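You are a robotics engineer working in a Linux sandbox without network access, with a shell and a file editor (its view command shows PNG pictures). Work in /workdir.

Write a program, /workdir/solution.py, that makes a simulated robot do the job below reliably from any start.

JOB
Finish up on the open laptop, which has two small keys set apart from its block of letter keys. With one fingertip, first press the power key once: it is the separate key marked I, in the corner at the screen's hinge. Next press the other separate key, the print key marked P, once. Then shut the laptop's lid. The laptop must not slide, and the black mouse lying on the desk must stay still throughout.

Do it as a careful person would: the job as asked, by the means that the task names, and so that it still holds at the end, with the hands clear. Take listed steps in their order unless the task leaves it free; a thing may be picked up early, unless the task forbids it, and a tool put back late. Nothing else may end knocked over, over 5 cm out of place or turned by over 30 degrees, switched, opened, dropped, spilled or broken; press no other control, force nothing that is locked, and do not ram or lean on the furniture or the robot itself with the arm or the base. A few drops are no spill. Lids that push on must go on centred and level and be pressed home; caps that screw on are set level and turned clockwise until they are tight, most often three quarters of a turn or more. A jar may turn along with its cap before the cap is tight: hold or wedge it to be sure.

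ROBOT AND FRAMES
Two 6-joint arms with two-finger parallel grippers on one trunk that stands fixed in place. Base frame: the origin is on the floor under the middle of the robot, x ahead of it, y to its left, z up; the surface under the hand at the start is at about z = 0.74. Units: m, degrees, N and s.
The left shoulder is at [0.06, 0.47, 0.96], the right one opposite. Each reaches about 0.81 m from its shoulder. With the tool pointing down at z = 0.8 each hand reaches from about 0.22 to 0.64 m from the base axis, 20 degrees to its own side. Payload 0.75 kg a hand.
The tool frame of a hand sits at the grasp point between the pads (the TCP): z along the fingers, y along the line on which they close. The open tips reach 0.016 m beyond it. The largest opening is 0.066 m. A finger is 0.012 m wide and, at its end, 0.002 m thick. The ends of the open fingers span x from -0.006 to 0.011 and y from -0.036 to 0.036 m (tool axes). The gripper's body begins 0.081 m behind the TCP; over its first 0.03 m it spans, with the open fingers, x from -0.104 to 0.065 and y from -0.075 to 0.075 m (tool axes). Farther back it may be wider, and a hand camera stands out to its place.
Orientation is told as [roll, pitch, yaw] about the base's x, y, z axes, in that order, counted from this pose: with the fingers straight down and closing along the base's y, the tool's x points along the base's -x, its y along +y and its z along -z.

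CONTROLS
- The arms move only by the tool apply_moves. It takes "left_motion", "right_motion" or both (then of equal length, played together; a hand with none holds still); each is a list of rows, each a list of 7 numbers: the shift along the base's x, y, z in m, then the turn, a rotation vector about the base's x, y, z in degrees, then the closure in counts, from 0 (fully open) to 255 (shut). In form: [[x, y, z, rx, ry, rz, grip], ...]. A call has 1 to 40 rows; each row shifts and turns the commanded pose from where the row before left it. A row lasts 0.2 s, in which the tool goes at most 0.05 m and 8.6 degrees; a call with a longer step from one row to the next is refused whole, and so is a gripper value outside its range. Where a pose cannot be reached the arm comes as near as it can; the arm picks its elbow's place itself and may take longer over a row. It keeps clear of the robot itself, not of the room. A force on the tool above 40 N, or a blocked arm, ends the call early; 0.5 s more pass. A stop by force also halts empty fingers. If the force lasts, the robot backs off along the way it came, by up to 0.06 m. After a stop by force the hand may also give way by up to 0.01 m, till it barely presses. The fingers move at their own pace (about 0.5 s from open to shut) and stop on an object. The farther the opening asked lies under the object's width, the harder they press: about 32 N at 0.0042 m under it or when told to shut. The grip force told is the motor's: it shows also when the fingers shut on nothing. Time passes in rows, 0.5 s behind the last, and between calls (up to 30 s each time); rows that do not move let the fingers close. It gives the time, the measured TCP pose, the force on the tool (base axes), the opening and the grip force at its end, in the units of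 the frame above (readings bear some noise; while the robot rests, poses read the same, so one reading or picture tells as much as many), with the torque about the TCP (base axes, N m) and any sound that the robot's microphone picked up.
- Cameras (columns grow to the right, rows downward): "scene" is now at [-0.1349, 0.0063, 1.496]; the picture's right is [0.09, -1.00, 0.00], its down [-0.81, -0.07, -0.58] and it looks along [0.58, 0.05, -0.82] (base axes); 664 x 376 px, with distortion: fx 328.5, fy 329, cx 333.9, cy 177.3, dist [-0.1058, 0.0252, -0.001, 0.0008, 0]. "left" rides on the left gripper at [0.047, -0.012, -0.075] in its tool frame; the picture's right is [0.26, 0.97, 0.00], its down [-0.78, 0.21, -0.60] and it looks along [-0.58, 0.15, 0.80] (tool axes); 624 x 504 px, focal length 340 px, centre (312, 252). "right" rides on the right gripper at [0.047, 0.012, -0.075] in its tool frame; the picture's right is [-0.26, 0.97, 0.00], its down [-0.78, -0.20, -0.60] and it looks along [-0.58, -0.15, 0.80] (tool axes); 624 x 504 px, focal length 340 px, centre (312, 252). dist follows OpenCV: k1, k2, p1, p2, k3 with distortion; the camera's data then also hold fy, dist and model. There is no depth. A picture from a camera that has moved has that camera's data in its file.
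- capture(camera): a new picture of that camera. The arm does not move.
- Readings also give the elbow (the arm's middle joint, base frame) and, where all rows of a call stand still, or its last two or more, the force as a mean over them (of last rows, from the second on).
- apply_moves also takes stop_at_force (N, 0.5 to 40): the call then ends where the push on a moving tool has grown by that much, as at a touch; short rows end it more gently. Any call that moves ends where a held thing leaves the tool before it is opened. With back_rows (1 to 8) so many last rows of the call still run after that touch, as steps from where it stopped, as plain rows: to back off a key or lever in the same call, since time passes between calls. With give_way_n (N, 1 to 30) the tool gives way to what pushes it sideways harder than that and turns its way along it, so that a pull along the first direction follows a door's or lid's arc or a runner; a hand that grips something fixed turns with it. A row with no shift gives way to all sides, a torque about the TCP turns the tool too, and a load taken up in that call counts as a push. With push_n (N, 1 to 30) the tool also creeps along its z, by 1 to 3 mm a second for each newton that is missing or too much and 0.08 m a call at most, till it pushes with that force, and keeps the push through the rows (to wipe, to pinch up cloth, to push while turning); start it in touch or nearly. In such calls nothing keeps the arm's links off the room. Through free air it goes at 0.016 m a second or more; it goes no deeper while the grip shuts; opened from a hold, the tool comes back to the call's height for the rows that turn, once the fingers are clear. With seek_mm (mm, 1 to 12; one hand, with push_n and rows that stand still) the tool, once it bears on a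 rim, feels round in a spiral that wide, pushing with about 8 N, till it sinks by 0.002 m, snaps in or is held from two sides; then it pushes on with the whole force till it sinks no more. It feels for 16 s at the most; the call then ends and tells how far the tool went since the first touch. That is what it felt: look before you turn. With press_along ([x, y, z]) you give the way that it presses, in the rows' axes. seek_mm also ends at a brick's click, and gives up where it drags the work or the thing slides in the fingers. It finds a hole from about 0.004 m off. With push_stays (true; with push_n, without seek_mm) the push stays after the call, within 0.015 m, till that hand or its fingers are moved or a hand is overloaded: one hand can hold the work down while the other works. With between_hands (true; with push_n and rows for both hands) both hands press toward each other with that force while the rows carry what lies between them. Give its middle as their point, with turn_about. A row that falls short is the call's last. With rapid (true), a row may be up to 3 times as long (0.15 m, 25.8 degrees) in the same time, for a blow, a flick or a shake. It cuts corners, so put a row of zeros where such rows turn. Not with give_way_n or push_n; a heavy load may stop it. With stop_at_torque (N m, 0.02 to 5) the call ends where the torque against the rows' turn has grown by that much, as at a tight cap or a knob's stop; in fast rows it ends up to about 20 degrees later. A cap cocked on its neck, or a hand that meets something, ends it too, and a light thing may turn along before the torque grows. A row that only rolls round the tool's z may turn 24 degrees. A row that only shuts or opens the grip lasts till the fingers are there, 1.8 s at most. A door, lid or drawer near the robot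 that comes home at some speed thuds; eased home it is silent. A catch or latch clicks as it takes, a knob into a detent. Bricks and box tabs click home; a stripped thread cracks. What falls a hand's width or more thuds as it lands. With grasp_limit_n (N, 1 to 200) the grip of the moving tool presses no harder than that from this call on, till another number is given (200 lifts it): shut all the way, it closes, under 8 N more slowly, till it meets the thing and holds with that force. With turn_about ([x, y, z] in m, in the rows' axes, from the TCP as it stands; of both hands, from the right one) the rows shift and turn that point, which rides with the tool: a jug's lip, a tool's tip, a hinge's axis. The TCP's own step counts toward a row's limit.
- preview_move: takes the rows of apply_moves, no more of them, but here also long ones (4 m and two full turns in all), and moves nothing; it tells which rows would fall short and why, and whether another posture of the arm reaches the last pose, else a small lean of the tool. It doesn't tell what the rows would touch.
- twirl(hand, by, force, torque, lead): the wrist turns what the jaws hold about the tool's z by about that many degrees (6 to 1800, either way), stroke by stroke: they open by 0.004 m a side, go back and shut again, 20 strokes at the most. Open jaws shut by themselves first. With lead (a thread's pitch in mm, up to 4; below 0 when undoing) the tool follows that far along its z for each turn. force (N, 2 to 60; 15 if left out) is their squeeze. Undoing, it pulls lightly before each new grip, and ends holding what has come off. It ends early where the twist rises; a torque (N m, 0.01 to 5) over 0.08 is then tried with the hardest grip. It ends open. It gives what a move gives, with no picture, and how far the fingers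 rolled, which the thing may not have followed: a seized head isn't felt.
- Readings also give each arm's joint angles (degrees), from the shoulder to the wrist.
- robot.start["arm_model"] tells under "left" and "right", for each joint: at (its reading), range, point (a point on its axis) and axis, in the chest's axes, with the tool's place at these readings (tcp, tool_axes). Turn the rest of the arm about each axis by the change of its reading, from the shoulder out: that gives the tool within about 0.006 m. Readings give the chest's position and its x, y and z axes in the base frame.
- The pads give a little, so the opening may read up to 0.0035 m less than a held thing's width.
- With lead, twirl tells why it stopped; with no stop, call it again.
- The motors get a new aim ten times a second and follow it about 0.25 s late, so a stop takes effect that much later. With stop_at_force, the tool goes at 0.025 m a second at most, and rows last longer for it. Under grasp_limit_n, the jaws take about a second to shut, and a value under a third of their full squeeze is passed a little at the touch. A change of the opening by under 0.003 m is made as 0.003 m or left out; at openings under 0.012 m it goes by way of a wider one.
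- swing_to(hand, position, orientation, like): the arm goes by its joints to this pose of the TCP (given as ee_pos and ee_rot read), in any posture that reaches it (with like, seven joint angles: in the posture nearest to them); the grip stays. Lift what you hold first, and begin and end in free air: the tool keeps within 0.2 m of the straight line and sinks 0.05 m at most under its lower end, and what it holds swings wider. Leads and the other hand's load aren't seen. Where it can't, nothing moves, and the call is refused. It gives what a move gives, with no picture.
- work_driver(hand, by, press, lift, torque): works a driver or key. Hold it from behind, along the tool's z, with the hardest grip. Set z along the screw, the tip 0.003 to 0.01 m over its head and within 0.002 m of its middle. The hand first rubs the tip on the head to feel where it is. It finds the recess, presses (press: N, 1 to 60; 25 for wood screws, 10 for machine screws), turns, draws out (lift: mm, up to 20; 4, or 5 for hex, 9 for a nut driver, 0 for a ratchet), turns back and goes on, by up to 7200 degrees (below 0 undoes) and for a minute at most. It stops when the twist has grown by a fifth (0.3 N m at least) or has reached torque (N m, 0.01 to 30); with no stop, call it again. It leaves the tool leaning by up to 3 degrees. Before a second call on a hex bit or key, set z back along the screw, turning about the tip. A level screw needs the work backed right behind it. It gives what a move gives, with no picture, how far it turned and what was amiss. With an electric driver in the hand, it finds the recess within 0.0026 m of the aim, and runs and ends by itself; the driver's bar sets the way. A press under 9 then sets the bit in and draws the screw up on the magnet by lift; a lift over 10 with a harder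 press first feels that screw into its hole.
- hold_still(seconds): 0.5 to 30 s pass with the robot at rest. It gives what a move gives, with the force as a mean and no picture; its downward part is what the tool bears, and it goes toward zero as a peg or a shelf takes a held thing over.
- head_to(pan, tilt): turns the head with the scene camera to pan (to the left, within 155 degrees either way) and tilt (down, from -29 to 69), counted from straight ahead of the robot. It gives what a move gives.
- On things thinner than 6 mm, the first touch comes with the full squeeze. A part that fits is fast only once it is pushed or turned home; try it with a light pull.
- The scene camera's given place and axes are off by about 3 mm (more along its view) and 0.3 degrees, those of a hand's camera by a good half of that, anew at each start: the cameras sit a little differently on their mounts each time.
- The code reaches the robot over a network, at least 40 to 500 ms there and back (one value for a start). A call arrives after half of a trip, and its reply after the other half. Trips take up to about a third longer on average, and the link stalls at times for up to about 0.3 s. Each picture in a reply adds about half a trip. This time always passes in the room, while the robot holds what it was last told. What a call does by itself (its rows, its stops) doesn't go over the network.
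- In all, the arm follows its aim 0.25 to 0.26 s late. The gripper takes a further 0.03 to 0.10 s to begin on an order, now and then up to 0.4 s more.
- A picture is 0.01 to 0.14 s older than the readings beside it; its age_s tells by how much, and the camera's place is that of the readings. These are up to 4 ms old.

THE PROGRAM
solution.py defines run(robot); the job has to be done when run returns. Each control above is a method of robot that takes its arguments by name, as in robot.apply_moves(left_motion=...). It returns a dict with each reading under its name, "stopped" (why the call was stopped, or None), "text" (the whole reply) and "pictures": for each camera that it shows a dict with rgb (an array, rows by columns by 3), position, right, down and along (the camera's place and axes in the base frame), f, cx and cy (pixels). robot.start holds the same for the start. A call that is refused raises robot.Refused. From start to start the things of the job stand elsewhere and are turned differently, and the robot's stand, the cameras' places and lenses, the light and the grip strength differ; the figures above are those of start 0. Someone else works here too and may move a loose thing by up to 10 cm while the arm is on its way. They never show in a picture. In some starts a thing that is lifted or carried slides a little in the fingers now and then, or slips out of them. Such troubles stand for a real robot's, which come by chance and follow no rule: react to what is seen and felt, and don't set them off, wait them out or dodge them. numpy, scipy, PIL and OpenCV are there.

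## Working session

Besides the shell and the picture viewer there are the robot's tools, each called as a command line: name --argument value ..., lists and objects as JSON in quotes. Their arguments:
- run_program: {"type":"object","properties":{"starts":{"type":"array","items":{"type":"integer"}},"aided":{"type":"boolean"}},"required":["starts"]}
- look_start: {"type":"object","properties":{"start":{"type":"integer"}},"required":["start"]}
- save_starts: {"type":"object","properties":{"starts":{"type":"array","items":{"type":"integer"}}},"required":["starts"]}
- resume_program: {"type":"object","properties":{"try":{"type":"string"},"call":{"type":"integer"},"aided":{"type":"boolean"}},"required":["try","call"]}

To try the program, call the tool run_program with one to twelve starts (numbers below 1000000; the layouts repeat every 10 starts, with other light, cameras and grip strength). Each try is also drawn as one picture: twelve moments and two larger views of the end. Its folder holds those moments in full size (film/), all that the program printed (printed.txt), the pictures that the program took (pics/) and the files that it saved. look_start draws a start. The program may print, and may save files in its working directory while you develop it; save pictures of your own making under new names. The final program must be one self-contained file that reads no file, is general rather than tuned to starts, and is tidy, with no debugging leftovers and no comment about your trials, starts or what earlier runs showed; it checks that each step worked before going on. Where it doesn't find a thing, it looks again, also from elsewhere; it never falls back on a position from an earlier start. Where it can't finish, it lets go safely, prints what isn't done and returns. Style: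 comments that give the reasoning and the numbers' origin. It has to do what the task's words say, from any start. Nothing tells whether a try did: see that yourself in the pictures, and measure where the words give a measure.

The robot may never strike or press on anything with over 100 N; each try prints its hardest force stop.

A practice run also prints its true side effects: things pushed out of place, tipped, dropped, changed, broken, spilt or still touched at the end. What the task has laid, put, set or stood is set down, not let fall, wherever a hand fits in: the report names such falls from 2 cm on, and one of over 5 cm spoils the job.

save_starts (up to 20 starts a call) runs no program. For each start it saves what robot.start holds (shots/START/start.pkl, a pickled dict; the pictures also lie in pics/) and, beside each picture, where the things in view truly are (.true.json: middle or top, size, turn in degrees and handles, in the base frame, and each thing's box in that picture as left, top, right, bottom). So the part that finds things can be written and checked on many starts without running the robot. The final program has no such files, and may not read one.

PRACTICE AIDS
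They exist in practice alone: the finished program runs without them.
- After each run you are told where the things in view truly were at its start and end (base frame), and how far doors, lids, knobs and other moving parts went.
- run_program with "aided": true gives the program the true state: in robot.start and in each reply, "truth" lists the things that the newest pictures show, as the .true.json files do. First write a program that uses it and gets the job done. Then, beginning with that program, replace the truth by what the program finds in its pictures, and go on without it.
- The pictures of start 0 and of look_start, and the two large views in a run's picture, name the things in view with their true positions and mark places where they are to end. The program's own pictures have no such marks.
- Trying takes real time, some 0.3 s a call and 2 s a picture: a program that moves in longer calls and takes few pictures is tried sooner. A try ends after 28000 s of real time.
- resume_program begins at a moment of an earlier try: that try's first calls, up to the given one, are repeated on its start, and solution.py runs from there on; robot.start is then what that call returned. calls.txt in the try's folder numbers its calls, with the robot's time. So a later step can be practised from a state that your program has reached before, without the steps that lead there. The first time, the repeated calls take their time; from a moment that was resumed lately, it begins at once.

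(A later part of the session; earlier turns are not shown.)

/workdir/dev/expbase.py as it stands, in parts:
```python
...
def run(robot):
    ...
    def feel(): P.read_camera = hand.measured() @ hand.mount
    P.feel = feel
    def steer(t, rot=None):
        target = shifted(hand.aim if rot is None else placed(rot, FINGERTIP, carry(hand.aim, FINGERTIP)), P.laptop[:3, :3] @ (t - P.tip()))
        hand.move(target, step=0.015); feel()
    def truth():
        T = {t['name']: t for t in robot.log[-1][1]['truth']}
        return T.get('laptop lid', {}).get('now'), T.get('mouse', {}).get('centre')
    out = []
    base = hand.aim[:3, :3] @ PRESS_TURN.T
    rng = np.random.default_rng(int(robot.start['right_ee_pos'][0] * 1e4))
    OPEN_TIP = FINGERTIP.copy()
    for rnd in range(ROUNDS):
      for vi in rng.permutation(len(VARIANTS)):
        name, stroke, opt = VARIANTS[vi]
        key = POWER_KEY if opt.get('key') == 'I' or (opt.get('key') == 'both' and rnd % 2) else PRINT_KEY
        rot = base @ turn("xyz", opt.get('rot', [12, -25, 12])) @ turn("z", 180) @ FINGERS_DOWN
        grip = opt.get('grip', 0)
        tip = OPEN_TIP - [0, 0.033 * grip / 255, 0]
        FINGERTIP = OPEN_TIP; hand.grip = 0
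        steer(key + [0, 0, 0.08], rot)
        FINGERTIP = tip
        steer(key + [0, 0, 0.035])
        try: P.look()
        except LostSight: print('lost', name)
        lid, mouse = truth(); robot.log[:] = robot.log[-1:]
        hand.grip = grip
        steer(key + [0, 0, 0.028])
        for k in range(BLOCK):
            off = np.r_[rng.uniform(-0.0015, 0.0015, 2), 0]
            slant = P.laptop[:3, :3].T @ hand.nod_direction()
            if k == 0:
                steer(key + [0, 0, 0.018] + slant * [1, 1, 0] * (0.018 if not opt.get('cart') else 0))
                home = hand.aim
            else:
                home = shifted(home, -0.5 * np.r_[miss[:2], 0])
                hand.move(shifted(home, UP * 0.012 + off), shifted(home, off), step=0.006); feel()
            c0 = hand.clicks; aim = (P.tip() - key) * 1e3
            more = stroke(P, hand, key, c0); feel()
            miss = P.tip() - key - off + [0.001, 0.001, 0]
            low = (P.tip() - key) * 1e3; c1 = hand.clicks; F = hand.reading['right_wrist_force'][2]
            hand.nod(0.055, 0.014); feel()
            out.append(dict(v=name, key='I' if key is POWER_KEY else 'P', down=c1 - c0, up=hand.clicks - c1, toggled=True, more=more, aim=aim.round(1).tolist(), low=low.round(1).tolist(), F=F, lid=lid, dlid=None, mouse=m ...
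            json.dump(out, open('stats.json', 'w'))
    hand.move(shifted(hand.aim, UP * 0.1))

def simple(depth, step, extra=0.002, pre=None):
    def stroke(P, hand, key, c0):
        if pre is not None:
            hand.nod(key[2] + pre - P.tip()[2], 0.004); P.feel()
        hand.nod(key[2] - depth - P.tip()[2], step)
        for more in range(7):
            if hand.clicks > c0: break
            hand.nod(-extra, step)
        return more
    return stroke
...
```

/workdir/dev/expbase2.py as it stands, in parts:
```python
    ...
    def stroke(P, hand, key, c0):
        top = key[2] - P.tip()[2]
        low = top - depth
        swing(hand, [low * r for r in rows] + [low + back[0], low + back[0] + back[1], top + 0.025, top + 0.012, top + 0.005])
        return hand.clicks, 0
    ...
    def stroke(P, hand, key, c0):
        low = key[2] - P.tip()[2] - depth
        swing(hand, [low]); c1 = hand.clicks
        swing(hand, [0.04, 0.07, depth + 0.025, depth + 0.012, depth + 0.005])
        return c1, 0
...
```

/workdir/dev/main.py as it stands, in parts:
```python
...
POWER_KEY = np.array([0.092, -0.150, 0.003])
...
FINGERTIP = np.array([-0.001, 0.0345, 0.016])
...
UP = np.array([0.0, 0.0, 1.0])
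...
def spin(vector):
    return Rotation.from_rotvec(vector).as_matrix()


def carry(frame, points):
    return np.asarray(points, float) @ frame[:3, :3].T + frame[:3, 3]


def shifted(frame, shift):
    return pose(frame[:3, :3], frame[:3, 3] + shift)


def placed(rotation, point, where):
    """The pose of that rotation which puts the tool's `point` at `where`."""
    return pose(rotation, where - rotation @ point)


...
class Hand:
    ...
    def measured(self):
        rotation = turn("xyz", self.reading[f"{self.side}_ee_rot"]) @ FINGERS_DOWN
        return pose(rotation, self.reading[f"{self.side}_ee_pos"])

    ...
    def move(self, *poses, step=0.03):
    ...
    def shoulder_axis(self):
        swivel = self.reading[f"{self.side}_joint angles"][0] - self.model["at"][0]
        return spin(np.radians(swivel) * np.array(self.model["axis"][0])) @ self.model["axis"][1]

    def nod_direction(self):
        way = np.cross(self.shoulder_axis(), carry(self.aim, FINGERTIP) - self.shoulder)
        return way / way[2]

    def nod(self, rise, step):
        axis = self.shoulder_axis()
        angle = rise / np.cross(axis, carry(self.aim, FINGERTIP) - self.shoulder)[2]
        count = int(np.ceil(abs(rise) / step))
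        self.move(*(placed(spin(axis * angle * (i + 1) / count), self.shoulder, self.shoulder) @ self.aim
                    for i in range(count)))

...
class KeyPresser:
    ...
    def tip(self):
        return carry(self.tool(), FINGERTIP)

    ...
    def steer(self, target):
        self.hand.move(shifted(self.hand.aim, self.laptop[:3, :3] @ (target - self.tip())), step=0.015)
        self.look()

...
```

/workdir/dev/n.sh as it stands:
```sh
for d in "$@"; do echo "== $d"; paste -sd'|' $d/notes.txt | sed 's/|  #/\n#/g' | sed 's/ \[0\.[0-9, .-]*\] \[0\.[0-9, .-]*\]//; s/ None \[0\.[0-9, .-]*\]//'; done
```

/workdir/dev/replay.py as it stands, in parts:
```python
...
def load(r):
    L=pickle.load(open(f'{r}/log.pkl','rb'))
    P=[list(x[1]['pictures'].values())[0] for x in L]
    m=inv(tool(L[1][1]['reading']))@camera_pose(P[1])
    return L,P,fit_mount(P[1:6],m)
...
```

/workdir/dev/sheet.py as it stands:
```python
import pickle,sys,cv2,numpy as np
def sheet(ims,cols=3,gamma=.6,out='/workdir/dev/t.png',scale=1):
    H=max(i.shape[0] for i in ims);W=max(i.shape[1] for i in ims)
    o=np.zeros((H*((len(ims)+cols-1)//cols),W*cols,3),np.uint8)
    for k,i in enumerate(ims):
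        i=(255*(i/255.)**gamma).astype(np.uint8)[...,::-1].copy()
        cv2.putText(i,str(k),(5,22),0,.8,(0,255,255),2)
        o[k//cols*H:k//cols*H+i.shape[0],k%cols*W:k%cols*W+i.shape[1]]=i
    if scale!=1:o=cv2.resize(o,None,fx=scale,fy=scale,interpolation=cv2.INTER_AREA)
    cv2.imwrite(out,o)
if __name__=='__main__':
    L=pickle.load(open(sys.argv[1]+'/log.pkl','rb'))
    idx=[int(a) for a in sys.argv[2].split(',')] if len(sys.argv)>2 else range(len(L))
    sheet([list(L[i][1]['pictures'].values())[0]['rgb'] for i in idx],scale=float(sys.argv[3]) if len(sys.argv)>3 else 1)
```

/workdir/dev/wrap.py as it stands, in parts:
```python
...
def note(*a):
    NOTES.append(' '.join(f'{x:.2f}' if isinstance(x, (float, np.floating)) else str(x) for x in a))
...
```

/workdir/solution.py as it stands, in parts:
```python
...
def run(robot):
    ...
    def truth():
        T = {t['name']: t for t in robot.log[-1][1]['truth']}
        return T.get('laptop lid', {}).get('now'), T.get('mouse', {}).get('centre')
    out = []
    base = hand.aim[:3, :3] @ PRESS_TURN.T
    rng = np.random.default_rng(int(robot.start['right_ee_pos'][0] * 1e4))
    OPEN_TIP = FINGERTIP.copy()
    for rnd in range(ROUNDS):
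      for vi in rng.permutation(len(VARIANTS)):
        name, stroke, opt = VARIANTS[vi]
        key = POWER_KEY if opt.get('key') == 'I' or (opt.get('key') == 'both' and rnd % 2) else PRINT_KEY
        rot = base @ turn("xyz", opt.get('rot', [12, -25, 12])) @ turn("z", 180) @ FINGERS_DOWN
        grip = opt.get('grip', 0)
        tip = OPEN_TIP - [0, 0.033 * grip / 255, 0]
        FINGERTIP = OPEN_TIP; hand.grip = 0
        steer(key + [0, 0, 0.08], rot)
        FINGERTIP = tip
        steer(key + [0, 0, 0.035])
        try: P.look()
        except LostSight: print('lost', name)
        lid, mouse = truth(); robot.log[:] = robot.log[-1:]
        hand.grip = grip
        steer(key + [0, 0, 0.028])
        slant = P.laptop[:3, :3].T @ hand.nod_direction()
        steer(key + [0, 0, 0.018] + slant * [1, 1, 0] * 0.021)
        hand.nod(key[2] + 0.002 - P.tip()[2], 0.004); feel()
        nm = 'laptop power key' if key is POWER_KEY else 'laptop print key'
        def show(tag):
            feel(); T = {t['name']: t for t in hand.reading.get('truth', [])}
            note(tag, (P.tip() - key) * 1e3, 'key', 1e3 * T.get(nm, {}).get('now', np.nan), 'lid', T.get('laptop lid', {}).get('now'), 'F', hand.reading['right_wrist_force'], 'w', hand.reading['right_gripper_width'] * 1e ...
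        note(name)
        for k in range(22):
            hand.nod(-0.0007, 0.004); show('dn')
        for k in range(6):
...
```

```bash
cd /workdir; grep -E '^(dn|hold|up|P|I)' runs/017_start1/notes.txt | sed 's/  */ /g; s/\[ /[/'
```

```text
I
dn [-0.3 -1.3 1.7] key -0.00 lid 100.20 F [-10.3, -11.3, 4.2] w 65.90 0
dn [-0.4 -1.3 0.5] key -0.00 lid 100.20 F [-10.8, -12.1, 3.9] w 65.90 0
dn [-0.1 -0.9 0.6] key -0.00 lid 100.20 F [-0.1, 0.8, 3.9] w 65.90 0
dn [0.1 -0.8 0.6] key -0.00 lid 100.20 F [-3.6, -1.9, 3.9] w 65.90 0
dn [0. -0.9 0.4] key -0.00 lid 100.20 F [-1.8, -1.7, 5.1] w 65.90 0
dn [0.6 -0.7 0.6] key -0.00 lid 100.20 F [0.1, 1.8, 4.2] w 65.90 0
dn [0.7 -0.4 0.5] key -0.00 lid 100.20 F [1.6, 1.7, 4.7] w 65.90 0
dn [0.2 -0.6 -0. ] key -0.00 lid 100.20 F [-5.4, -4.6, 2.9] w 65.90 0
dn [0.4 -1. -0.4] key -0.00 lid 100.20 F [-5.4, -5.8, 4.1] w 65.90 0
dn [-0. -1.5 -2.1] key -0.00 lid 100.20 F [-4.1, -4.3, 3.9] w 65.90 0
dn [-0.1 -3.5 -2.6] key 0.10 lid 100.30 F [-10.4, -11.9, 4.4] w 65.90 0
dn [-0.1 -3.5 -3.1] key 0.50 lid 100.30 F [-8.4, -10.8, 5.2] w 65.90 0
dn [0. -3.3 -3.1] key 0.60 lid 100.30 F [-4.5, -3.9, 5.4] w 65.90 0
dn [0.1 -3. -3.6] key 1.00 lid 100.30 F [-3.9, -4.2, 5.3] w 65.90 0
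dn [0.4 -2.7 -3.7] key 1.10 lid 100.30 F [0.0, 0.2, 6.2] w 65.90 0
dn [0.2 -2.8 -4.1] key 1.40 lid 100.30 F [-9.4, -8.9, 5.4] w 65.90 0
dn [0.3 -2.8 -4.2] key 1.50 lid 100.30 F [-2.7, -2.3, 5.9] w 65.90 0
dn [0.2 -2.8 -4.7] key 1.90 lid 100.30 F [-3.4, -2.2, 7.0] w 65.90 1
dn [0. -3.2 -5.5] key 2.80 lid 100.30 F [-10.7, -11.4, 6.0] w 65.90 1
dn [0.1 -3.2 -5.7] key 3.00 lid 100.30 F [-6.8, -7.5, 6.0] w 65.90 1
dn [0.2 -3.1 -5.7] key 3.00 lid 100.40 F [-7.5, -7.1, 6.6] w 65.90 1
dn [0.2 -3.2 -6.1] key 3.00 lid 100.40 F [-2.7, -3.6, 7.8] w 65.90 1
hold [0.3 -3.2 -6.1] key 3.00 lid 100.40 F [-3.3, -2.9, 8.5] w 65.90 1
hold [0.4 -3.1 -6.1] key 3.00 lid 100.40 F [-3.8, -2.4, 8.5] w 65.90 1
hold [0.4 -3. -6. ] key 3.00 lid 100.40 F [-1.5, -2.6, 7.8] w 65.90 1
hold [0.5 -2.9 -6. ] key 3.00 lid 100.40 F [-1.8, -2.1, 8.9] w 65.90 1
hold [0.5 -2.9 -6. ] key 3.00 lid 100.40 F [-1.6, -2.4, 7.7] w 65.90 1
hold [0.6 -2.9 -6.1] key 3.00 lid 100.40 F [-0.8, 0.8, 8.6] w 65.90 1
up [0.6 -2.9 -6. ] key 3.00 lid 100.50 F [-5.9, -6.1, 7.3] w 65.90 1
up [0.6 -3. -5.9] key 3.00 lid 100.50 F [-3.2, -4.6, 3.9] w 65.90 1
up [0.8 -2.8 -5.6] key 3.00 lid 100.50 F [-1.7, -1.2, 3.7] w 65.90 1
up [0.5 -2.8 -5.4] key 2.70 lid 100.60 F [1.0, 1.0, 2.7] w 65.90 1
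up [0.7 -2.8 -5.6] key 3.00 lid 100.60 F [-1.6, -0.6, 2.1] w 65.90 1
up [0.5 -2.9 -5.7] key 3.00 lid 100.60 F [3.4, 3.2, 1.6] w 65.90 1
up [0.6 -2.6 -5.6] key 2.80 lid 100.60 F [-0.2, -0.9, -1.2] w 65.90 1
up [0.2 -3. -5.7] key 2.90 lid 100.70 F [-4.6, -4.6, -1.3] w 65.90 1
up [0.4 -2.8 -5.5] key 2.70 lid 100.70 F [-1.6, -1.3, -1.8] w 65.90 1
up [1.2 -2.1 -4.9] key 1.90 lid 100.70 F [8.0, 10.9, -1.4] w 65.90 2
up [1.3 -2.1 -4.8] key 2.00 lid 100.70 F [5.0, 6.7, -3.9] w 65.90 2
up [1. -2.4 -4.8] key 2.00 lid 100.70 F [4.8, 7.1, -5.5] w 65.90 2
up [0.6 -2.8 -4.8] key 2.10 lid 100.70 F [-0.5, 0.7, -6.9] w 65.90 2
up [0.8 -2.5 -3.7] key 1.40 lid 100.70 F [4.6, 6.0, -6.1] w 65.90 2
up [1.5 -1.8 -3.5] key 0.70 lid 100.70 F [7.4, 8.2, -5.3] w 65.90 2
up [1.6 -1.8 -3. ] key 0.50 lid 100.70 F [1.0, 2.2, -6.9] w 65.90 2
P
dn [-1.4 -0. 2.7] key -0.00 lid 100.70 F [-3.5, -5.0, 5.2] w 65.90 2
dn [-1.6 -0.2 1.9] key -0.00 lid 100.70 F [-2.9, -5.6, 5.4] w 65.90 2
dn [-1.6 -0. 1.4] key -0.00 lid 100.70 F [-3.8, -5.8, 5.6] w 65.90 2
dn [-1.6 -0. 0.6] key -0.00 lid 100.70 F [-3.8, -4.9, 6.3] w 65.90 2
dn [-2.8 -0.2 -1.1] key -0.00 lid 100.70 F [-6.0, -8.6, 3.6] w 65.90 2
dn [-2.9 -0.2 -1.6] key -0.00 lid 100.70 F [-4.6, -5.6, 4.1] w 65.90 2
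dn [-2.9 -0.4 -2. ] key -0.00 lid 100.70 F [-4.3, -6.0, 4.6] w 65.90 2
dn [-2.9 -0.5 -2.4] key -0.00 lid 100.70 F [-4.5, -4.4, 5.0] w 65.90 2
dn [-2.7 -0.6 -2.9] key -0.00 lid 100.70 F [-6.1, -9.0, 5.0] w 65.90 2
dn [-2.7 -0.6 -3. ] key 0.00 lid 100.70 F [-5.9, -7.2, 4.9] w 65.90 2
dn [-2.6 -0.8 -3.6] key 0.60 lid 100.70 F [-4.3, -5.7, 5.3] w 65.90 2
dn [-2.6 -0.7 -3.8] key 0.70 lid 100.80 F [-3.7, -5.5, 5.7] w 65.90 2
dn [-2.6 -0.7 -4.8] key 1.50 lid 100.80 F [-3.4, -5.5, 6.4] w 65.90 2
dn [-2.6 -0.7 -5.3] key 2.00 lid 100.80 F [-3.3, -4.3, 6.9] w 65.90 3
dn [-2.3 -0.5 -5.3] key 2.20 lid 100.80 F [-5.9, -7.8, 5.3] w 65.90 3
dn [-2.4 -0.8 -5.1] key 2.00 lid 100.80 F [-7.2, -10.5, 5.0] w 65.90 3
dn [-2.6 -0.8 -5.6] key 2.60 lid 100.80 F [-6.7, -8.2, 5.9] w 65.90 3
dn [-2.5 -0.6 -5.7] key 2.60 lid 100.80 F [-0.3, 1.0, 6.7] w 65.90 3
dn [-2.5 -0.6 -6.1] key 3.00 lid 100.80 F [-2.7, -3.1, 7.9] w 65.90 3
dn [-2.3 -0.7 -6.3] key 3.00 lid 100.80 F [-1.4, -1.0, 7.4] w 65.90 3
dn [-2.1 -0.6 -6.6] key 3.00 lid 100.80 F [-3.6, -3.8, 7.1] w 65.90 3
dn [-2.1 -0.7 -6.7] key 3.00 lid 100.80 F [-3.5, -4.5, 7.6] w 65.90 3
hold [-2.1 -0.6 -6.7] key 3.00 lid 100.80 F [-2.8, -2.5, 8.0] w 65.90 3
hold [-2.1 -0.6 -6.7] key 3.00 lid 100.90 F [-3.3, -2.9, 8.8] w 65.90 3
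hold [-1.9 -0.5 -6.6] key 3.00 lid 100.90 F [-2.1, -4.8, 9.0] w 65.90 3
hold [-1.8 -0.4 -6.6] key 3.00 lid 100.90 F [-3.3, -2.9, 8.9] w 65.90 3
hold [-1.8 -0.4 -6.5] key 3.00 lid 100.90 F [-2.4, -3.0, 7.9] w 65.90 3
hold [-1.8 -0.4 -6.5] key 3.00 lid 100.90 F [-3.4, -2.4, 8.4] w 65.90 3
up [-1.8 -0.4 -6.5] key 3.00 lid 100.90 F [-7.1, -8.8, 7.6] w 65.90 3
up [-1.9 -0.4 -6.4] key 3.00 lid 100.90 F [-4.1, -5.4, 7.5] w 65.90 3
up [-2. -0.4 -6.4] key 3.00 lid 101.00 F [-5.7, -8.3, 4.6] w 65.90 3
up [-1.6 0.1 -6.2] key 2.90 lid 101.10 F [3.1, 5.7, 4.0] w 65.90 3
up [-1.6 0.1 -6.3] key 2.90 lid 101.10 F [-0.5, 0.3, 1.6] w 65.90 3
up [-1.9 -0.1 -6.4] key 3.00 lid 101.10 F [-1.6, -1.6, 0.9] w 65.90 3
up [-1.8 -0.1 -6.6] key 3.00 lid 101.10 F [-0.2, 0.3, 0.3] w 65.90 3
up [-1.7 -0.1 -6.4] key 3.00 lid 101.20 F [1.8, 4.0, -0.1] w 65.90 3
up [-1.7 -0.1 -6.3] key 3.00 lid 101.20 F [-2.3, -2.6, -2.6] w 65.90 3
up [-2. -0.3 -6.1] key 2.80 lid 101.20 F [-0.1, -0.6, -4.5] w 65.90 3
up [-1.5 -0.1 -5.5] key 2.20 lid 101.20 F [6.2, 9.0, -4.4] w 65.90 3
up [-1.6 -0.1 -5.2] key 2.10 lid 101.20 F [3.7, 3.4, -5.9] w 65.90 3
up [-1.4 0.5 -4.4] key 1.20 lid 101.20 F [8.3, 13.5, -5.5] w 65.90 3
up [-1.2 0.8 -3.8] key 0.90 lid 101.20 F [5.0, 7.1, -7.1] w 65.90 3
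up [-1.2 0.9 -2.6] key -0.00 lid 101.20 F [5.8, 9.9, -7.1] w 65.90 3
up [-1.3 0.9 -2.4] key -0.00 lid 101.20 F [5.1, 7.3, -8.5] w 65.90 3
```

```bash
cd /workdir; python - <<'E'
s=open('dev/expbase.py').read()
a=s.index("        for k in range(BLOCK):"); b=s.index("def simple(")
s=s[:a]+'''        slant = P.laptop[:3, :3].T @ hand.nod_direction()
        steer(key + [0, 0, 0.018] + slant * [1, 1, 0] * 0.023)
        hand.nod(key[2] - 0.001 - P.tip()[2], 0.004); feel()
        nm = 'laptop power key' if key is POWER_KEY else 'laptop print key'
        def T(n=nm, k='now', d=np.nan): return {t['name']: t for t in hand.reading.get('truth', [])}.get(n, {}).get(k, d)
        for _ in range(8):
            if not T() < 0.0019: break
            hand.nod(-0.001 - 1.2 * (0.002 - T()), 0.004); feel()
        res = [f"{name:16s} touch {(P.tip() - key)[2] * 1e3 + T() * 1e3:.1f} at {(P.tip() - key)[:2] * 1e3} c{hand.clicks - c00}"]
        for stage in range(2):
            c0, l0, a0 = hand.clicks, T('laptop lid'), hand.aim
            r = norm((carry(a0, FINGERTIP) - hand.shoulder)[:2])
            hand.move(*(placed(spin(UP * w / r), hand.shoulder, hand.shoulder) @ a0 for w in [0.004, 0.008, 0.004, 0, -0.004, -0.008, -0.004, 0] * 2)); feel()
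            res.append(f"| key {T() * 1e3:.1f} clicks {hand.clicks - c0} dlid {T('laptop lid') - l0:.1f}")
            if stage == 0: hand.nod(-0.005, 0.003)
        hand.nod(0.06, 0.02); feel()
        note('RES', *res, 'lid', T('laptop lid'))
        c00 = hand.clicks
    hand.move(shifted(hand.aim, UP * 0.1))
'''
s=s.replace("    out = []\n","    out = []; c00 = 0\n").replace("tip = OPEN_TIP - [0, 0.033 * grip / 255, 0]","tip = (OPEN_TIP - [0, 0.033 * grip / 255, 0]) * [1, opt.get('finger', 1), 1] + [opt.get('dx', 0), 0, 0]")
open('dev/exp18.py','w').write(s)
E
cat > dev/v.py <<'E'
ROUNDS = 1
VARIANTS = [(f'r{r} p{p} y{y}', None, dict(rot=[r, p, y], dx=0.006 * (p > 0) + 0.003 * (p == 0))) for r, p, y in
  [(12,-25,12),(12,-35,12),(12,-12,12),(12,0,12),(12,15,12),(24,-25,12),(24,-10,12),(24,10,12),(35,-22,0),(35,0,0),(8,-25,0),(12,-25,35)]]
VARIANTS += [('shut r0 p0', None, dict(rot=[0,0,0], grip=255, dx=0.003)), ('shut r0 p-25', None, dict(rot=[0,-25,0], grip=255)), ('shut r-15 p-25', None, dict(rot=[-15,-25,0], grip=255, finger=-1))]
E
cat dev/main.py dev/exp18.py dev/v.py dev/wrap.py > solution.py
```

```text
(no output)
```

run_program --starts '[1]' --aided true

```text
start 1: the program crashed; ended at 84 s after 59 calls; force stops 1, the hardest at 40 N; side effects: laptop print is still touched; picture: runs/018_start1/film.png
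truly, at the start (base frame, m): laptop power key middle [0.472, -0.07, 0.759], slid to -0.0 (shut 0.0, open 0.003); laptop print key middle [0.41, -0.07, 0.759], slid to -0.0 (shut 0.0, open 0.003); laptop lid middle [0.524, 0.08, 0.88], turned to 100.2 degrees (shut 0.0, open 105.0); mouse middle [0.467, -0.17, 0.76], turned 19.0 degrees; desk mat middle [0.38, 0.0, 0.741], turned -90.0 degrees; laptop middle [0.38, 0.08, 0.751], turned -90.0 degrees
truly, at the end (base frame, m): laptop print key middle [0.409, -0.069, 0.756], slid to 0.003 (shut 0.0, open 0.003); laptop lid middle [0.528, 0.081, 0.879], turned to 102.6 degrees (shut 0.0, open 105.0); mouse middle [0.469, -0.167, 0.76], turned 19.0 degrees; desk mat middle [0.379, 0.001, 0.741], turned -90.0 degrees; laptop middle [0.379, 0.081, 0.751], turned -90.0 degrees; bank card middle [0.69, -0.12, 0.74], turned 8.0 degrees; laptop cord middle [0.513, 0.226, 0.745]; brush water cup middle [0.515, -0.365, 0.781], turned 0.0 degrees; card reader middle [0.72, -0.236, 0.767], turned -90.0 degrees; newspaper middle [0.56, 0.52, 0.896], its own corners [[0.436, 0.712, 0.896], [0.429, 0.332, 0.896], [0.684, 0.328, 0.897], [0.691, 0.708, 0.897]], 100% lying open
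truly, parts that move: laptop power key slides from 0 (shut) to 3 (open) mm: -0 at the start, -0 to -0 on the way, -0 at the end; laptop print key slides from 0 (shut) to 3 (open) mm: -0 at the start, -0 to 3 on the way, 3 at the end; laptop lid turns from 0 (shut) to 105 (open) degrees: 100.2 at the start, 100.2 to 102.6 on the way, 102.6 at the end
Traceback (most recent call last):
  File "solution.py", line 596, in run
    try: _run(spy)
         ~~~~^^^^^
  File "solution.py", line 556, in run
    hand.move(*(placed(spin(UP * w / r), hand.shoulder, hand.shoulder) @ a0 for w in [0.004, 0.008, 0.004, 0, -0.004, -0.008, -0.004, 0] * 2)); feel()
    ~~~~~~~~~^^^^^^^^^^^^^^^^^^^^^^^^^^^^^^^^^^^^^^^^^^^^^^^^^^^^^^^^^^^^^^^^^^^^^^^^^^^^^^^^^^^^^^^^^^^^^^^^^^^^^^^^^^^^^^^^^^^^^^^^^^^^^^^^^
  File "solution.py", line 321, in move
    raise Trouble(f"the {self.side} arm was stopped: {self.reading['stopped']}")
<run_path>.Trouble: the right arm was stopped: stopped in row 11 (right hand): the force on the tool passed its limit at 40 N (the readings are from after the stop); the commanded pose is now the measured one
```

```bash
cd /workdir; grep -h '^RES' runs/018_*/notes.txt
```

```text
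RES r12 p0 y12       touch -3.7 at [-2.3 -0.2] c1 | key 3.0 clicks 0 dlid 0.2 | key 3.0 clicks 0 dlid 0.1 lid 100.80
RES r35 p-22 y0      touch -5.6 at [-25. -21.] c0 | key -0.0 clicks 0 dlid 0.1 | key -0.0 clicks 0 dlid 0.2 lid 102.10
```

```bash
cd /workdir; cat runs/018_start1/printed.txt | head -5; sh dev/n.sh runs/018_start1 | tail -4 | cut -c1-420;  python dev/sheet.py runs/018_start1 0,1 0.7
```

```text
Traceback (most recent call last):
#7 right keys 0.00 0.00 lid 100.20|fit 43 34 34 of 34 [1 0] [1 0]|tip [  55.  -139.3  148.4] change [-0.4  2.3  0.6] glow 0 rot [0.4 0.  0.9] F [1.6, 3.0, 5.7]
#8 right keys 0.00 0.00 lid 100.20|fit 11 11 10 of 10 [0 1] [0 0]|tip [  31.6 -150.3   42.7] change [-1.5 -1.6  0.2] glow 0 rot [-6.  24.2  0.9] F [2.1, 2.4, 5.1]|    heard: click call 1|RES r12 p0 y12       touch -3.7 at [-2.3 -0.2] c1 | key 3.0 clicks 0 dlid 0.2 | key 3.0 clicks 0 dlid 0.1 lid 100.80
#1 right keys 0.00 0.00 lid 100.80|fit 35 35 35 of 35 [0 0] [0 0]|tip [  32.2 -139.5   83.9] change [-1.1  3.9  0.3] glow 0 rot [20.3  6.7 -1.1] F [3.3, 2.6, 5.0]|RES r35 p-22 y0      touch -5.6 at [-25. -21.] c0 | key -0.0 clicks 0 dlid 0.1 | key -0.0 clicks 0 dlid 0.2 lid 102.10
#1 right keys 0.00 0.00 lid 102.10|fit 35 35 34 of 34 [0 1] [0 1]|tip [  30.  -149.9   44. ] change [-0.5 -1.3  0.5] glow 0 rot [17.2 28.4 -5.4] F [3.1, 1.4, 5.4]|    heard: click, click call 1Traceback (most recent call last):
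  File "/workdir/dev/sheet.py", line 14, in <module>
    sheet([list(L[i][1]['pictures'].values())[0]['rgb'] for i in idx],scale=float(sys.argv[3]) if len(sys.argv)>3 else 1)
                ~^^^
IndexError: list index out of range
```

View /workdir/runs/018_start1/film.png

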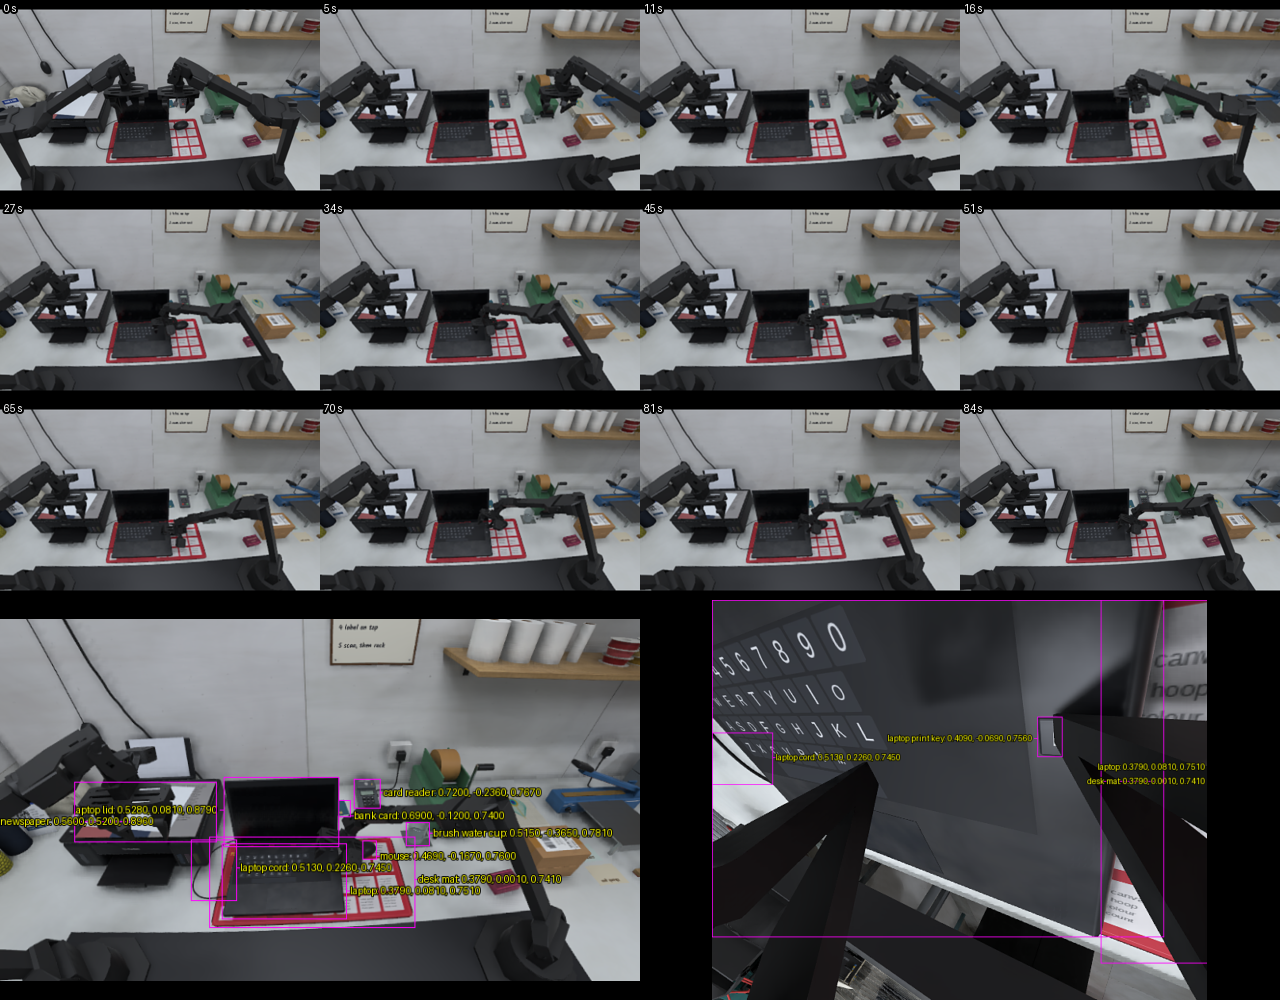

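```bash
cd /workdir; python - <<'E'
s=open('dev/exp18.py').read()
a=s.index("        slant = P.laptop[:3, :3].T @ hand.nod_direction()"); b=s.index("    hand.move(shifted(hand.aim, UP * 0.1))")
s=s[:a]+'''        slant = P.laptop[:3, :3].T @ hand.nod_direction()
        for h in (0.022, 0.018): steer(key + [0, 0, h] + slant * [1, 1, 0] * 0.021)
        hand.nod(key[2] - 0.001 - P.tip()[2], 0.004); feel()
        nm = 'laptop power key' if key is POWER_KEY else 'laptop print key'
        def T(n=nm, k='now', d=np.nan): return {t['name']: t for t in hand.reading.get('truth', [])}.get(n, {}).get(k, d)
        def swing(heights):
            axis = hand.shoulder_axis(); start = hand.aim
            per = 1 / np.cross(axis, carry(start, FINGERTIP) - hand.shoulder)[2]
            hand.move(*(placed(spin(axis * per * h), hand.shoulder, hand.shoulder) @ start for h in heights), step=0.0499); feel()
        log = []
        def rec(c0): log.append(f"{abs(T()) * 1e3:.1f}{'!' * (hand.clicks - c0)}")
        l0 = T('laptop lid')
        if name == 'touch':
            for k in range(36):
                c0 = hand.clicks
                d = -0.001 if T() < 0.00005 else 0.6 * (T() - 0.0006)
                swing([0.014, 0.028, 0.018, 0.009, 0.006 + d, 0.003 + d, d]); rec(c0)
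        else:
            swing([-0.003, -0.006, -0.009]); up = 0.014
            for k in range(24):
                c0 = hand.clicks; swing([up / 3, up * 2 / 3, up]); rec(c0); d = 0.0015 if T() > 0.0029 else 0.7 * (T() - 0.0023)
                c0 = hand.clicks; swing([-up / 3, -up * 2 / 3, -up]); rec(c0); up += d
        note('RES', name, *log, 'dlid', T('laptop lid') - l0, (P.tip() - key) * 1e3)
        hand.nod(0.06, 0.02); feel()
'''+s[b:]
s=s.replace("rng.permutation(len(VARIANTS))","range(len(VARIANTS))")
open('dev/exp19.py','w').write(s)
E
cat > dev/v.py <<'E'
ROUNDS = 1
VARIANTS = [('touch', None, {}), ('bottom', None, {})]
E
cat dev/main.py dev/exp19.py dev/v.py dev/wrap.py > solution.py
```

```text
(no output)
```

run_program --starts '[1]' --aided true

```text
start 1: the program ran to its end; ended at 176 s after 117 calls; force stops 0; side effects: none; picture: runs/019_start1/film.png
truly, at the start (base frame, m): laptop power key middle [0.472, -0.07, 0.759], slid to -0.0 (shut 0.0, open 0.003); laptop print key middle [0.41, -0.07, 0.759], slid to -0.0 (shut 0.0, open 0.003); laptop lid middle [0.524, 0.08, 0.88], turned to 100.2 degrees (shut 0.0, open 105.0); mouse middle [0.467, -0.17, 0.76], turned 19.0 degrees; desk mat middle [0.38, 0.0, 0.741], turned -90.0 degrees; laptop middle [0.38, 0.08, 0.751], turned -90.0 degrees
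truly, at the end (base frame, m): laptop power key middle [0.471, -0.071, 0.759], slid to -0.0 (shut 0.0, open 0.003); laptop print key middle [0.409, -0.071, 0.759], slid to -0.0 (shut 0.0, open 0.003); laptop lid middle [0.533, 0.078, 0.878], turned to 105.0 degrees (shut 0.0, open 105.0); mouse middle [0.464, -0.173, 0.76], turned 18.0 degrees; desk mat middle [0.379, -0.001, 0.741], turned -90.0 degrees; laptop middle [0.38, 0.079, 0.751], turned -90.0 degrees; laptop cord middle [0.513, 0.225, 0.745]; brush water cup middle [0.515, -0.365, 0.781], turned 0.0 degrees; card reader middle [0.72, -0.236, 0.767], turned -90.0 degrees; newspaper middle [0.56, 0.52, 0.896], its own corners [[0.436, 0.712, 0.896], [0.429, 0.332, 0.896], [0.684, 0.328, 0.897], [0.691, 0.708, 0.897]], 100% lying open
truly, parts that move: laptop power key slides from 0 (shut) to 3 (open) mm: -0 at the start, -0 to -0 on the way, -0 at the end; laptop print key slides from 0 (shut) to 3 (open) mm: -0 at the start, -0 to 2.7 on the way, -0 at the end; laptop lid turns from 0 (shut) to 105 (open) degrees: 100.2 at the start, 100.2 to 105 on the way, 105 at the end
```

```bash
cd /workdir; grep -h '^RES' runs/019_*/notes.txt
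```

```text
RES touch 0.0 0.0 0.0 0.0 1.1 0.5 0.2 0.2 0.5 0.5 0.1 0.0 1.6 1.0!! 1.5 0.9 0.5 0.4 0.3 1.5 0.3 0.4 1.3 0.5 0.8 0.2 0.6 0.6 0.7 0.3 1.4 1.1! 0.5 0.8 0.7 0.5 dlid 4.80 [-0.3  3.8 -2.6]
RES bottom 1.8 1.5 1.8 1.9 1.9 1.6 1.8 1.9 1.8 1.4 1.6 1.7 1.6 1.4 1.8 1.5 1.6 1.4 1.8 1.6! 1.9 2.0 2.1! 2.0 2.2 1.9 2.1 2.0 2.1 1.9 2.0 2.3 2.2 2.2! 1.1 1.8 1.9! 1.7 1.9 1.6 1.8 2.2 2.3 1.9 2.1 2.7 2.5 2.0! dlid 0.00 [ 0.2  0.6 -5.4]
```

```bash
cd /workdir; python - <<'E'
s=open('dev/exp19.py').read()
a=s.index("        log = []"); b=s.index("    hand.move(shifted(hand.aim, UP * 0.1))")
s=s[:a]+'''        log = []; st = [T('laptop lid'), hand.clicks]
        def rec():
            log.append(f"{abs(T()) * 1e3:.1f}{'!' * (hand.clicks - st[1])}" + (f"(+{T('laptop lid') - st[0]:.1f})" if abs(T('laptop lid') - st[0]) > .05 else '')); st[:] = T('laptop lid'), hand.clicks
        def flush(tag): note('RES', name, tag, *log); log.clear()
        def hold(t):
            hand.reading = robot.hold_still(seconds=t); hand.clicks += hand.reading['text'].count('click')
        def touch():
            for _ in range(12):
                if T() > 0.0003: break
                swing([-0.0008]); rec()
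        swing([0.014, 0.028, 0.018, 0.009, 0.004]); rec()
        for k in range(5): swing([0.014, 0.028, 0.018, 0.009, 0.006, 0.003, 0]); rec()
        flush('hover')
        for k in range(4):
            touch(); log.append('hold')
            for _ in range(3): hold(1.5); rec()
            log.append('press'); swing([-0.006]); rec(); log.append('hold')
            for _ in range(2): hold(1.5); rec()
            log.append('unload'); swing([0.004, 0.008, 0.012]); rec()
            log.append('up'); swing([0.03]); rec()
            log.append('back'); swing([-0.015, -0.025, -0.032]); rec()
            flush('cycle')
        hand.nod(0.06, 0.02); feel()
'''+s[b:]
open('dev/exp20.py','w').write(s)
E
cat > dev/v.py <<'E'
ROUNDS = 1
VARIANTS = [('A', None, {}), ('R', None, dict(rot=[25,-8,12]))]
E
cat dev/main.py dev/exp20.py dev/v.py dev/wrap.py > solution.py
```

```text
(no output)
```

run_program --starts '[1]' --aided true

```text
start 1: the program ran to its end; ended at 236 s after 178 calls; force stops 0; side effects: none; picture: runs/020_start1/film.png
truly, at the start (base frame, m): laptop power key middle [0.472, -0.07, 0.759], slid to -0.0 (shut 0.0, open 0.003); laptop print key middle [0.41, -0.07, 0.759], slid to -0.0 (shut 0.0, open 0.003); laptop lid middle [0.524, 0.08, 0.88], turned to 100.2 degrees (shut 0.0, open 105.0); mouse middle [0.467, -0.17, 0.76], turned 19.0 degrees; desk mat middle [0.38, 0.0, 0.741], turned -90.0 degrees; laptop middle [0.38, 0.08, 0.751], turned -90.0 degrees
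truly, at the end (base frame, m): laptop power key middle [0.471, -0.071, 0.759], slid to -0.0 (shut 0.0, open 0.003); laptop print key middle [0.409, -0.071, 0.759], slid to -0.0 (shut 0.0, open 0.003); laptop lid middle [0.528, 0.079, 0.879], turned to 102.7 degrees (shut 0.0, open 105.0); mouse middle [0.468, -0.17, 0.76], turned 19.0 degrees; desk mat middle [0.38, 0.0, 0.741], turned -90.0 degrees; laptop middle [0.379, 0.079, 0.751], turned -90.0 degrees; laptop cord middle [0.513, 0.225, 0.745]; brush water cup middle [0.515, -0.365, 0.781], turned 0.0 degrees; card reader middle [0.72, -0.236, 0.767], turned -90.0 degrees; newspaper middle [0.56, 0.52, 0.896], its own corners [[0.436, 0.712, 0.896], [0.429, 0.332, 0.896], [0.684, 0.328, 0.897], [0.691, 0.708, 0.897]], 100% lying open
truly, parts that move: laptop power key slides from 0 (shut) to 3 (open) mm: -0 at the start, -0 to -0 on the way, -0 at the end; laptop print key slides from 0 (shut) to 3 (open) mm: -0 at the start, -0 to 3 on the way, -0 at the end; laptop lid turns from 0 (shut) to 105 (open) degrees: 100.2 at the start, 100.2 to 102.7 on the way, 102.7 at the end
```

```bash
cd /workdir; grep -h '^RES' runs/020_*/notes.txt
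```

```text
RES A hover 0.0 0.0 0.0 0.0 0.0 0.0
RES A cycle 0.0 0.0 0.0 0.0 0.0 0.0 0.0 0.0 0.0 0.0 0.0 0.4(+0.2) hold 0.8 1.0 1.3 press 2.7!(+0.1) hold 3.0 3.0 unload 3.0 up 0.0 back 0.0
RES A cycle 0.0 0.0 0.0 0.0 0.0 0.1 0.4 hold 0.9(+0.1) 1.2 1.4 press 3.0! hold 3.0 3.0 unload 3.0(+0.1) up 0.0 back 0.0
RES A cycle 0.0 0.0 0.0 0.0 0.1 0.4 hold 0.8 1.1 1.3(+0.1) press 3.0! hold 3.0 3.0 unload 3.0(+0.4) up 0.0 back 0.0
RES A cycle 0.0 0.0 0.0 0.0 0.6!(+0.1) hold 1.1 1.2(+0.1) 1.4 press 3.0!(+0.1) hold 3.0 3.0 unload 3.0 up 0.0 back 0.0
RES R hover 0.0 0.0 0.0 0.0 0.0 0.0
RES R cycle 0.0 0.0 0.0 0.0 0.0 0.0 0.0 0.0 0.0 0.0 0.0 0.1 hold 0.5 0.8(+0.1) 1.0 press 2.6!(+0.2) hold 3.0 3.0(+0.1) unload 2.8 up 0.0 back 0.0
RES R cycle 0.0 0.0 0.0 0.0 0.0 0.0 1.0 hold 1.2 1.4 1.6 press 3.0!(+0.1) hold 3.0 3.0 unload 3.0 up 0.0 back 0.0
RES R cycle 0.0 0.0 0.0 0.0 0.0(+0.1) 0.2 0.8 hold 1.3 1.6 1.9! press 3.0 hold 3.0(+0.1) 3.0 unload 3.0 up 0.0(+0.1) back 0.0
RES R cycle 0.0 0.0 0.0 0.0 0.0 0.4 hold 1.0 1.4 1.6 press 3.0!(+0.2) hold 3.0 3.0(+0.1) unload 2.6 up 0.0(+0.1) back 0.0
```

```bash
cd /workdir; grep -l 'pattern sheet' shots/*/pics/*.true.json | cut -d/ -f2 | sort -un | paste -sd' '; python - <<'E'
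s=open('dev/exp19.py').read()
a=s.index("        log = []"); b=s.index("    hand.move(shifted(hand.aim, UP * 0.1))")
s=s[:a]+'''        log = []; st = [T('laptop lid'), hand.clicks]; n = dict(n=0, multi=0, up=0, miss=0); dl = []
        swing([0.014, 0.028, 0.018, 0.009, 0.005]); st[1] = hand.clicks
        for k in range(opt.get('count', 24)):
            c0, l0 = hand.clicks, T('laptop lid'); a0 = hand.aim
            gap = (P.tip() - key)[2] + 0.003
            try:
                stroke(swing, gap)
                for _ in range(3):
                    if hand.clicks == c0: swing([-0.003])
                c1, deep, where = hand.clicks, T(), (P.tip() - key) * 1e3
                sunk = carry(a0, FINGERTIP)[2] - carry(hand.aim, FINGERTIP)[2]; back = sunk + 0.005 - gap
                swing([0.035, 0.055, back + 0.016, back + 0.006, back])
            except Trouble:
                log.append('STOP'); hand.aim = hand.measured(); swing([0.03, 0.05, 0.03, 0.015]); continue
            n['n'] += 1; n['multi'] += hand.clicks - c0 > 1; n['up'] += hand.clicks > c1; n['miss'] += hand.clicks == c0
            if T('laptop lid') < 104.85: dl.append(T('laptop lid') - l0)
            log.append(f"{c1 - c0}{'u' * (hand.clicks - c1)}")
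        note('RES', name, n, 'dlid %.2f n=%d' % (np.mean(dl) if dl else -1, len(dl)), ''.join(log), 'at', where, deep * 1e3, 'mouse', T('mouse', 'centre'))
        hand.nod(0.06, 0.02); feel()
'''+s[b:]
s=s.replace("    out = []; c00 = 0\n","    out = []; c00 = 0; VARIANTS = PLAN[STARTS.index(round(robot.start['right_ee_pos'][0] + 3 * robot.start['left_ee_pos'][1], 4))]\n")
s=s.replace("        steer(key + [0, 0, 0.035])\n","        steer(key + [0, 0, 0.055]); steer(key + [0, 0, 0.035])\n")
s=s.replace("hand.nod(key[2] - 0.001 - P.tip()[2], 0.004); feel()","hand.nod(key[2] + 0.002 - P.tip()[2], 0.004); feel()").replace("0.018, 0.009, 0.005]); st[1]","0.018, 0.009, 0.0]); st[1]")
open('dev/exp21.py','w').write(s)
E
cat > dev/mk.py <<'E'
import pickle,sys
st=[int(a) for a in sys.argv[2].split(',')]
ids=[]
for s in st:
    d=pickle.load(open(f'shots/{s}/start.pkl','rb'));ids.append(round(d['right_ee_pos'][0]+3*d['left_ee_pos'][1],4))
assert len(set(ids))==len(ids),ids
open('solution.py','w').write(open('dev/main.py').read()+open(sys.argv[1]).read()+f'STARTS={ids}\n'+open('dev/v.py').read()+open('dev/wrap.py').read())
E
cat > dev/v.py <<'E'
ROUNDS = 1
def q(over): return lambda swing, gap: swing([-gap - over])
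PLAN = [[('A', q(0.007), {})], [('shutvert', q(0.007), dict(rot=[0,0,0], grip=255, dx=0.003))], [('pitch+15', q(0.007), dict(rot=[12,15,12], dx=0.006))],
  [('roll30', q(0.007), dict(rot=[30,-15,5]))], [('pitch-38', q(0.007), dict(rot=[10,-38,5]))], [('shut_left', q(0.007), dict(rot=[-15,-25,0], grip=255, finger=-1))]]
E
python dev/mk.py dev/exp21.py 1,11,21,31,3,13
```

```text
12 18 22 26 28 38
```

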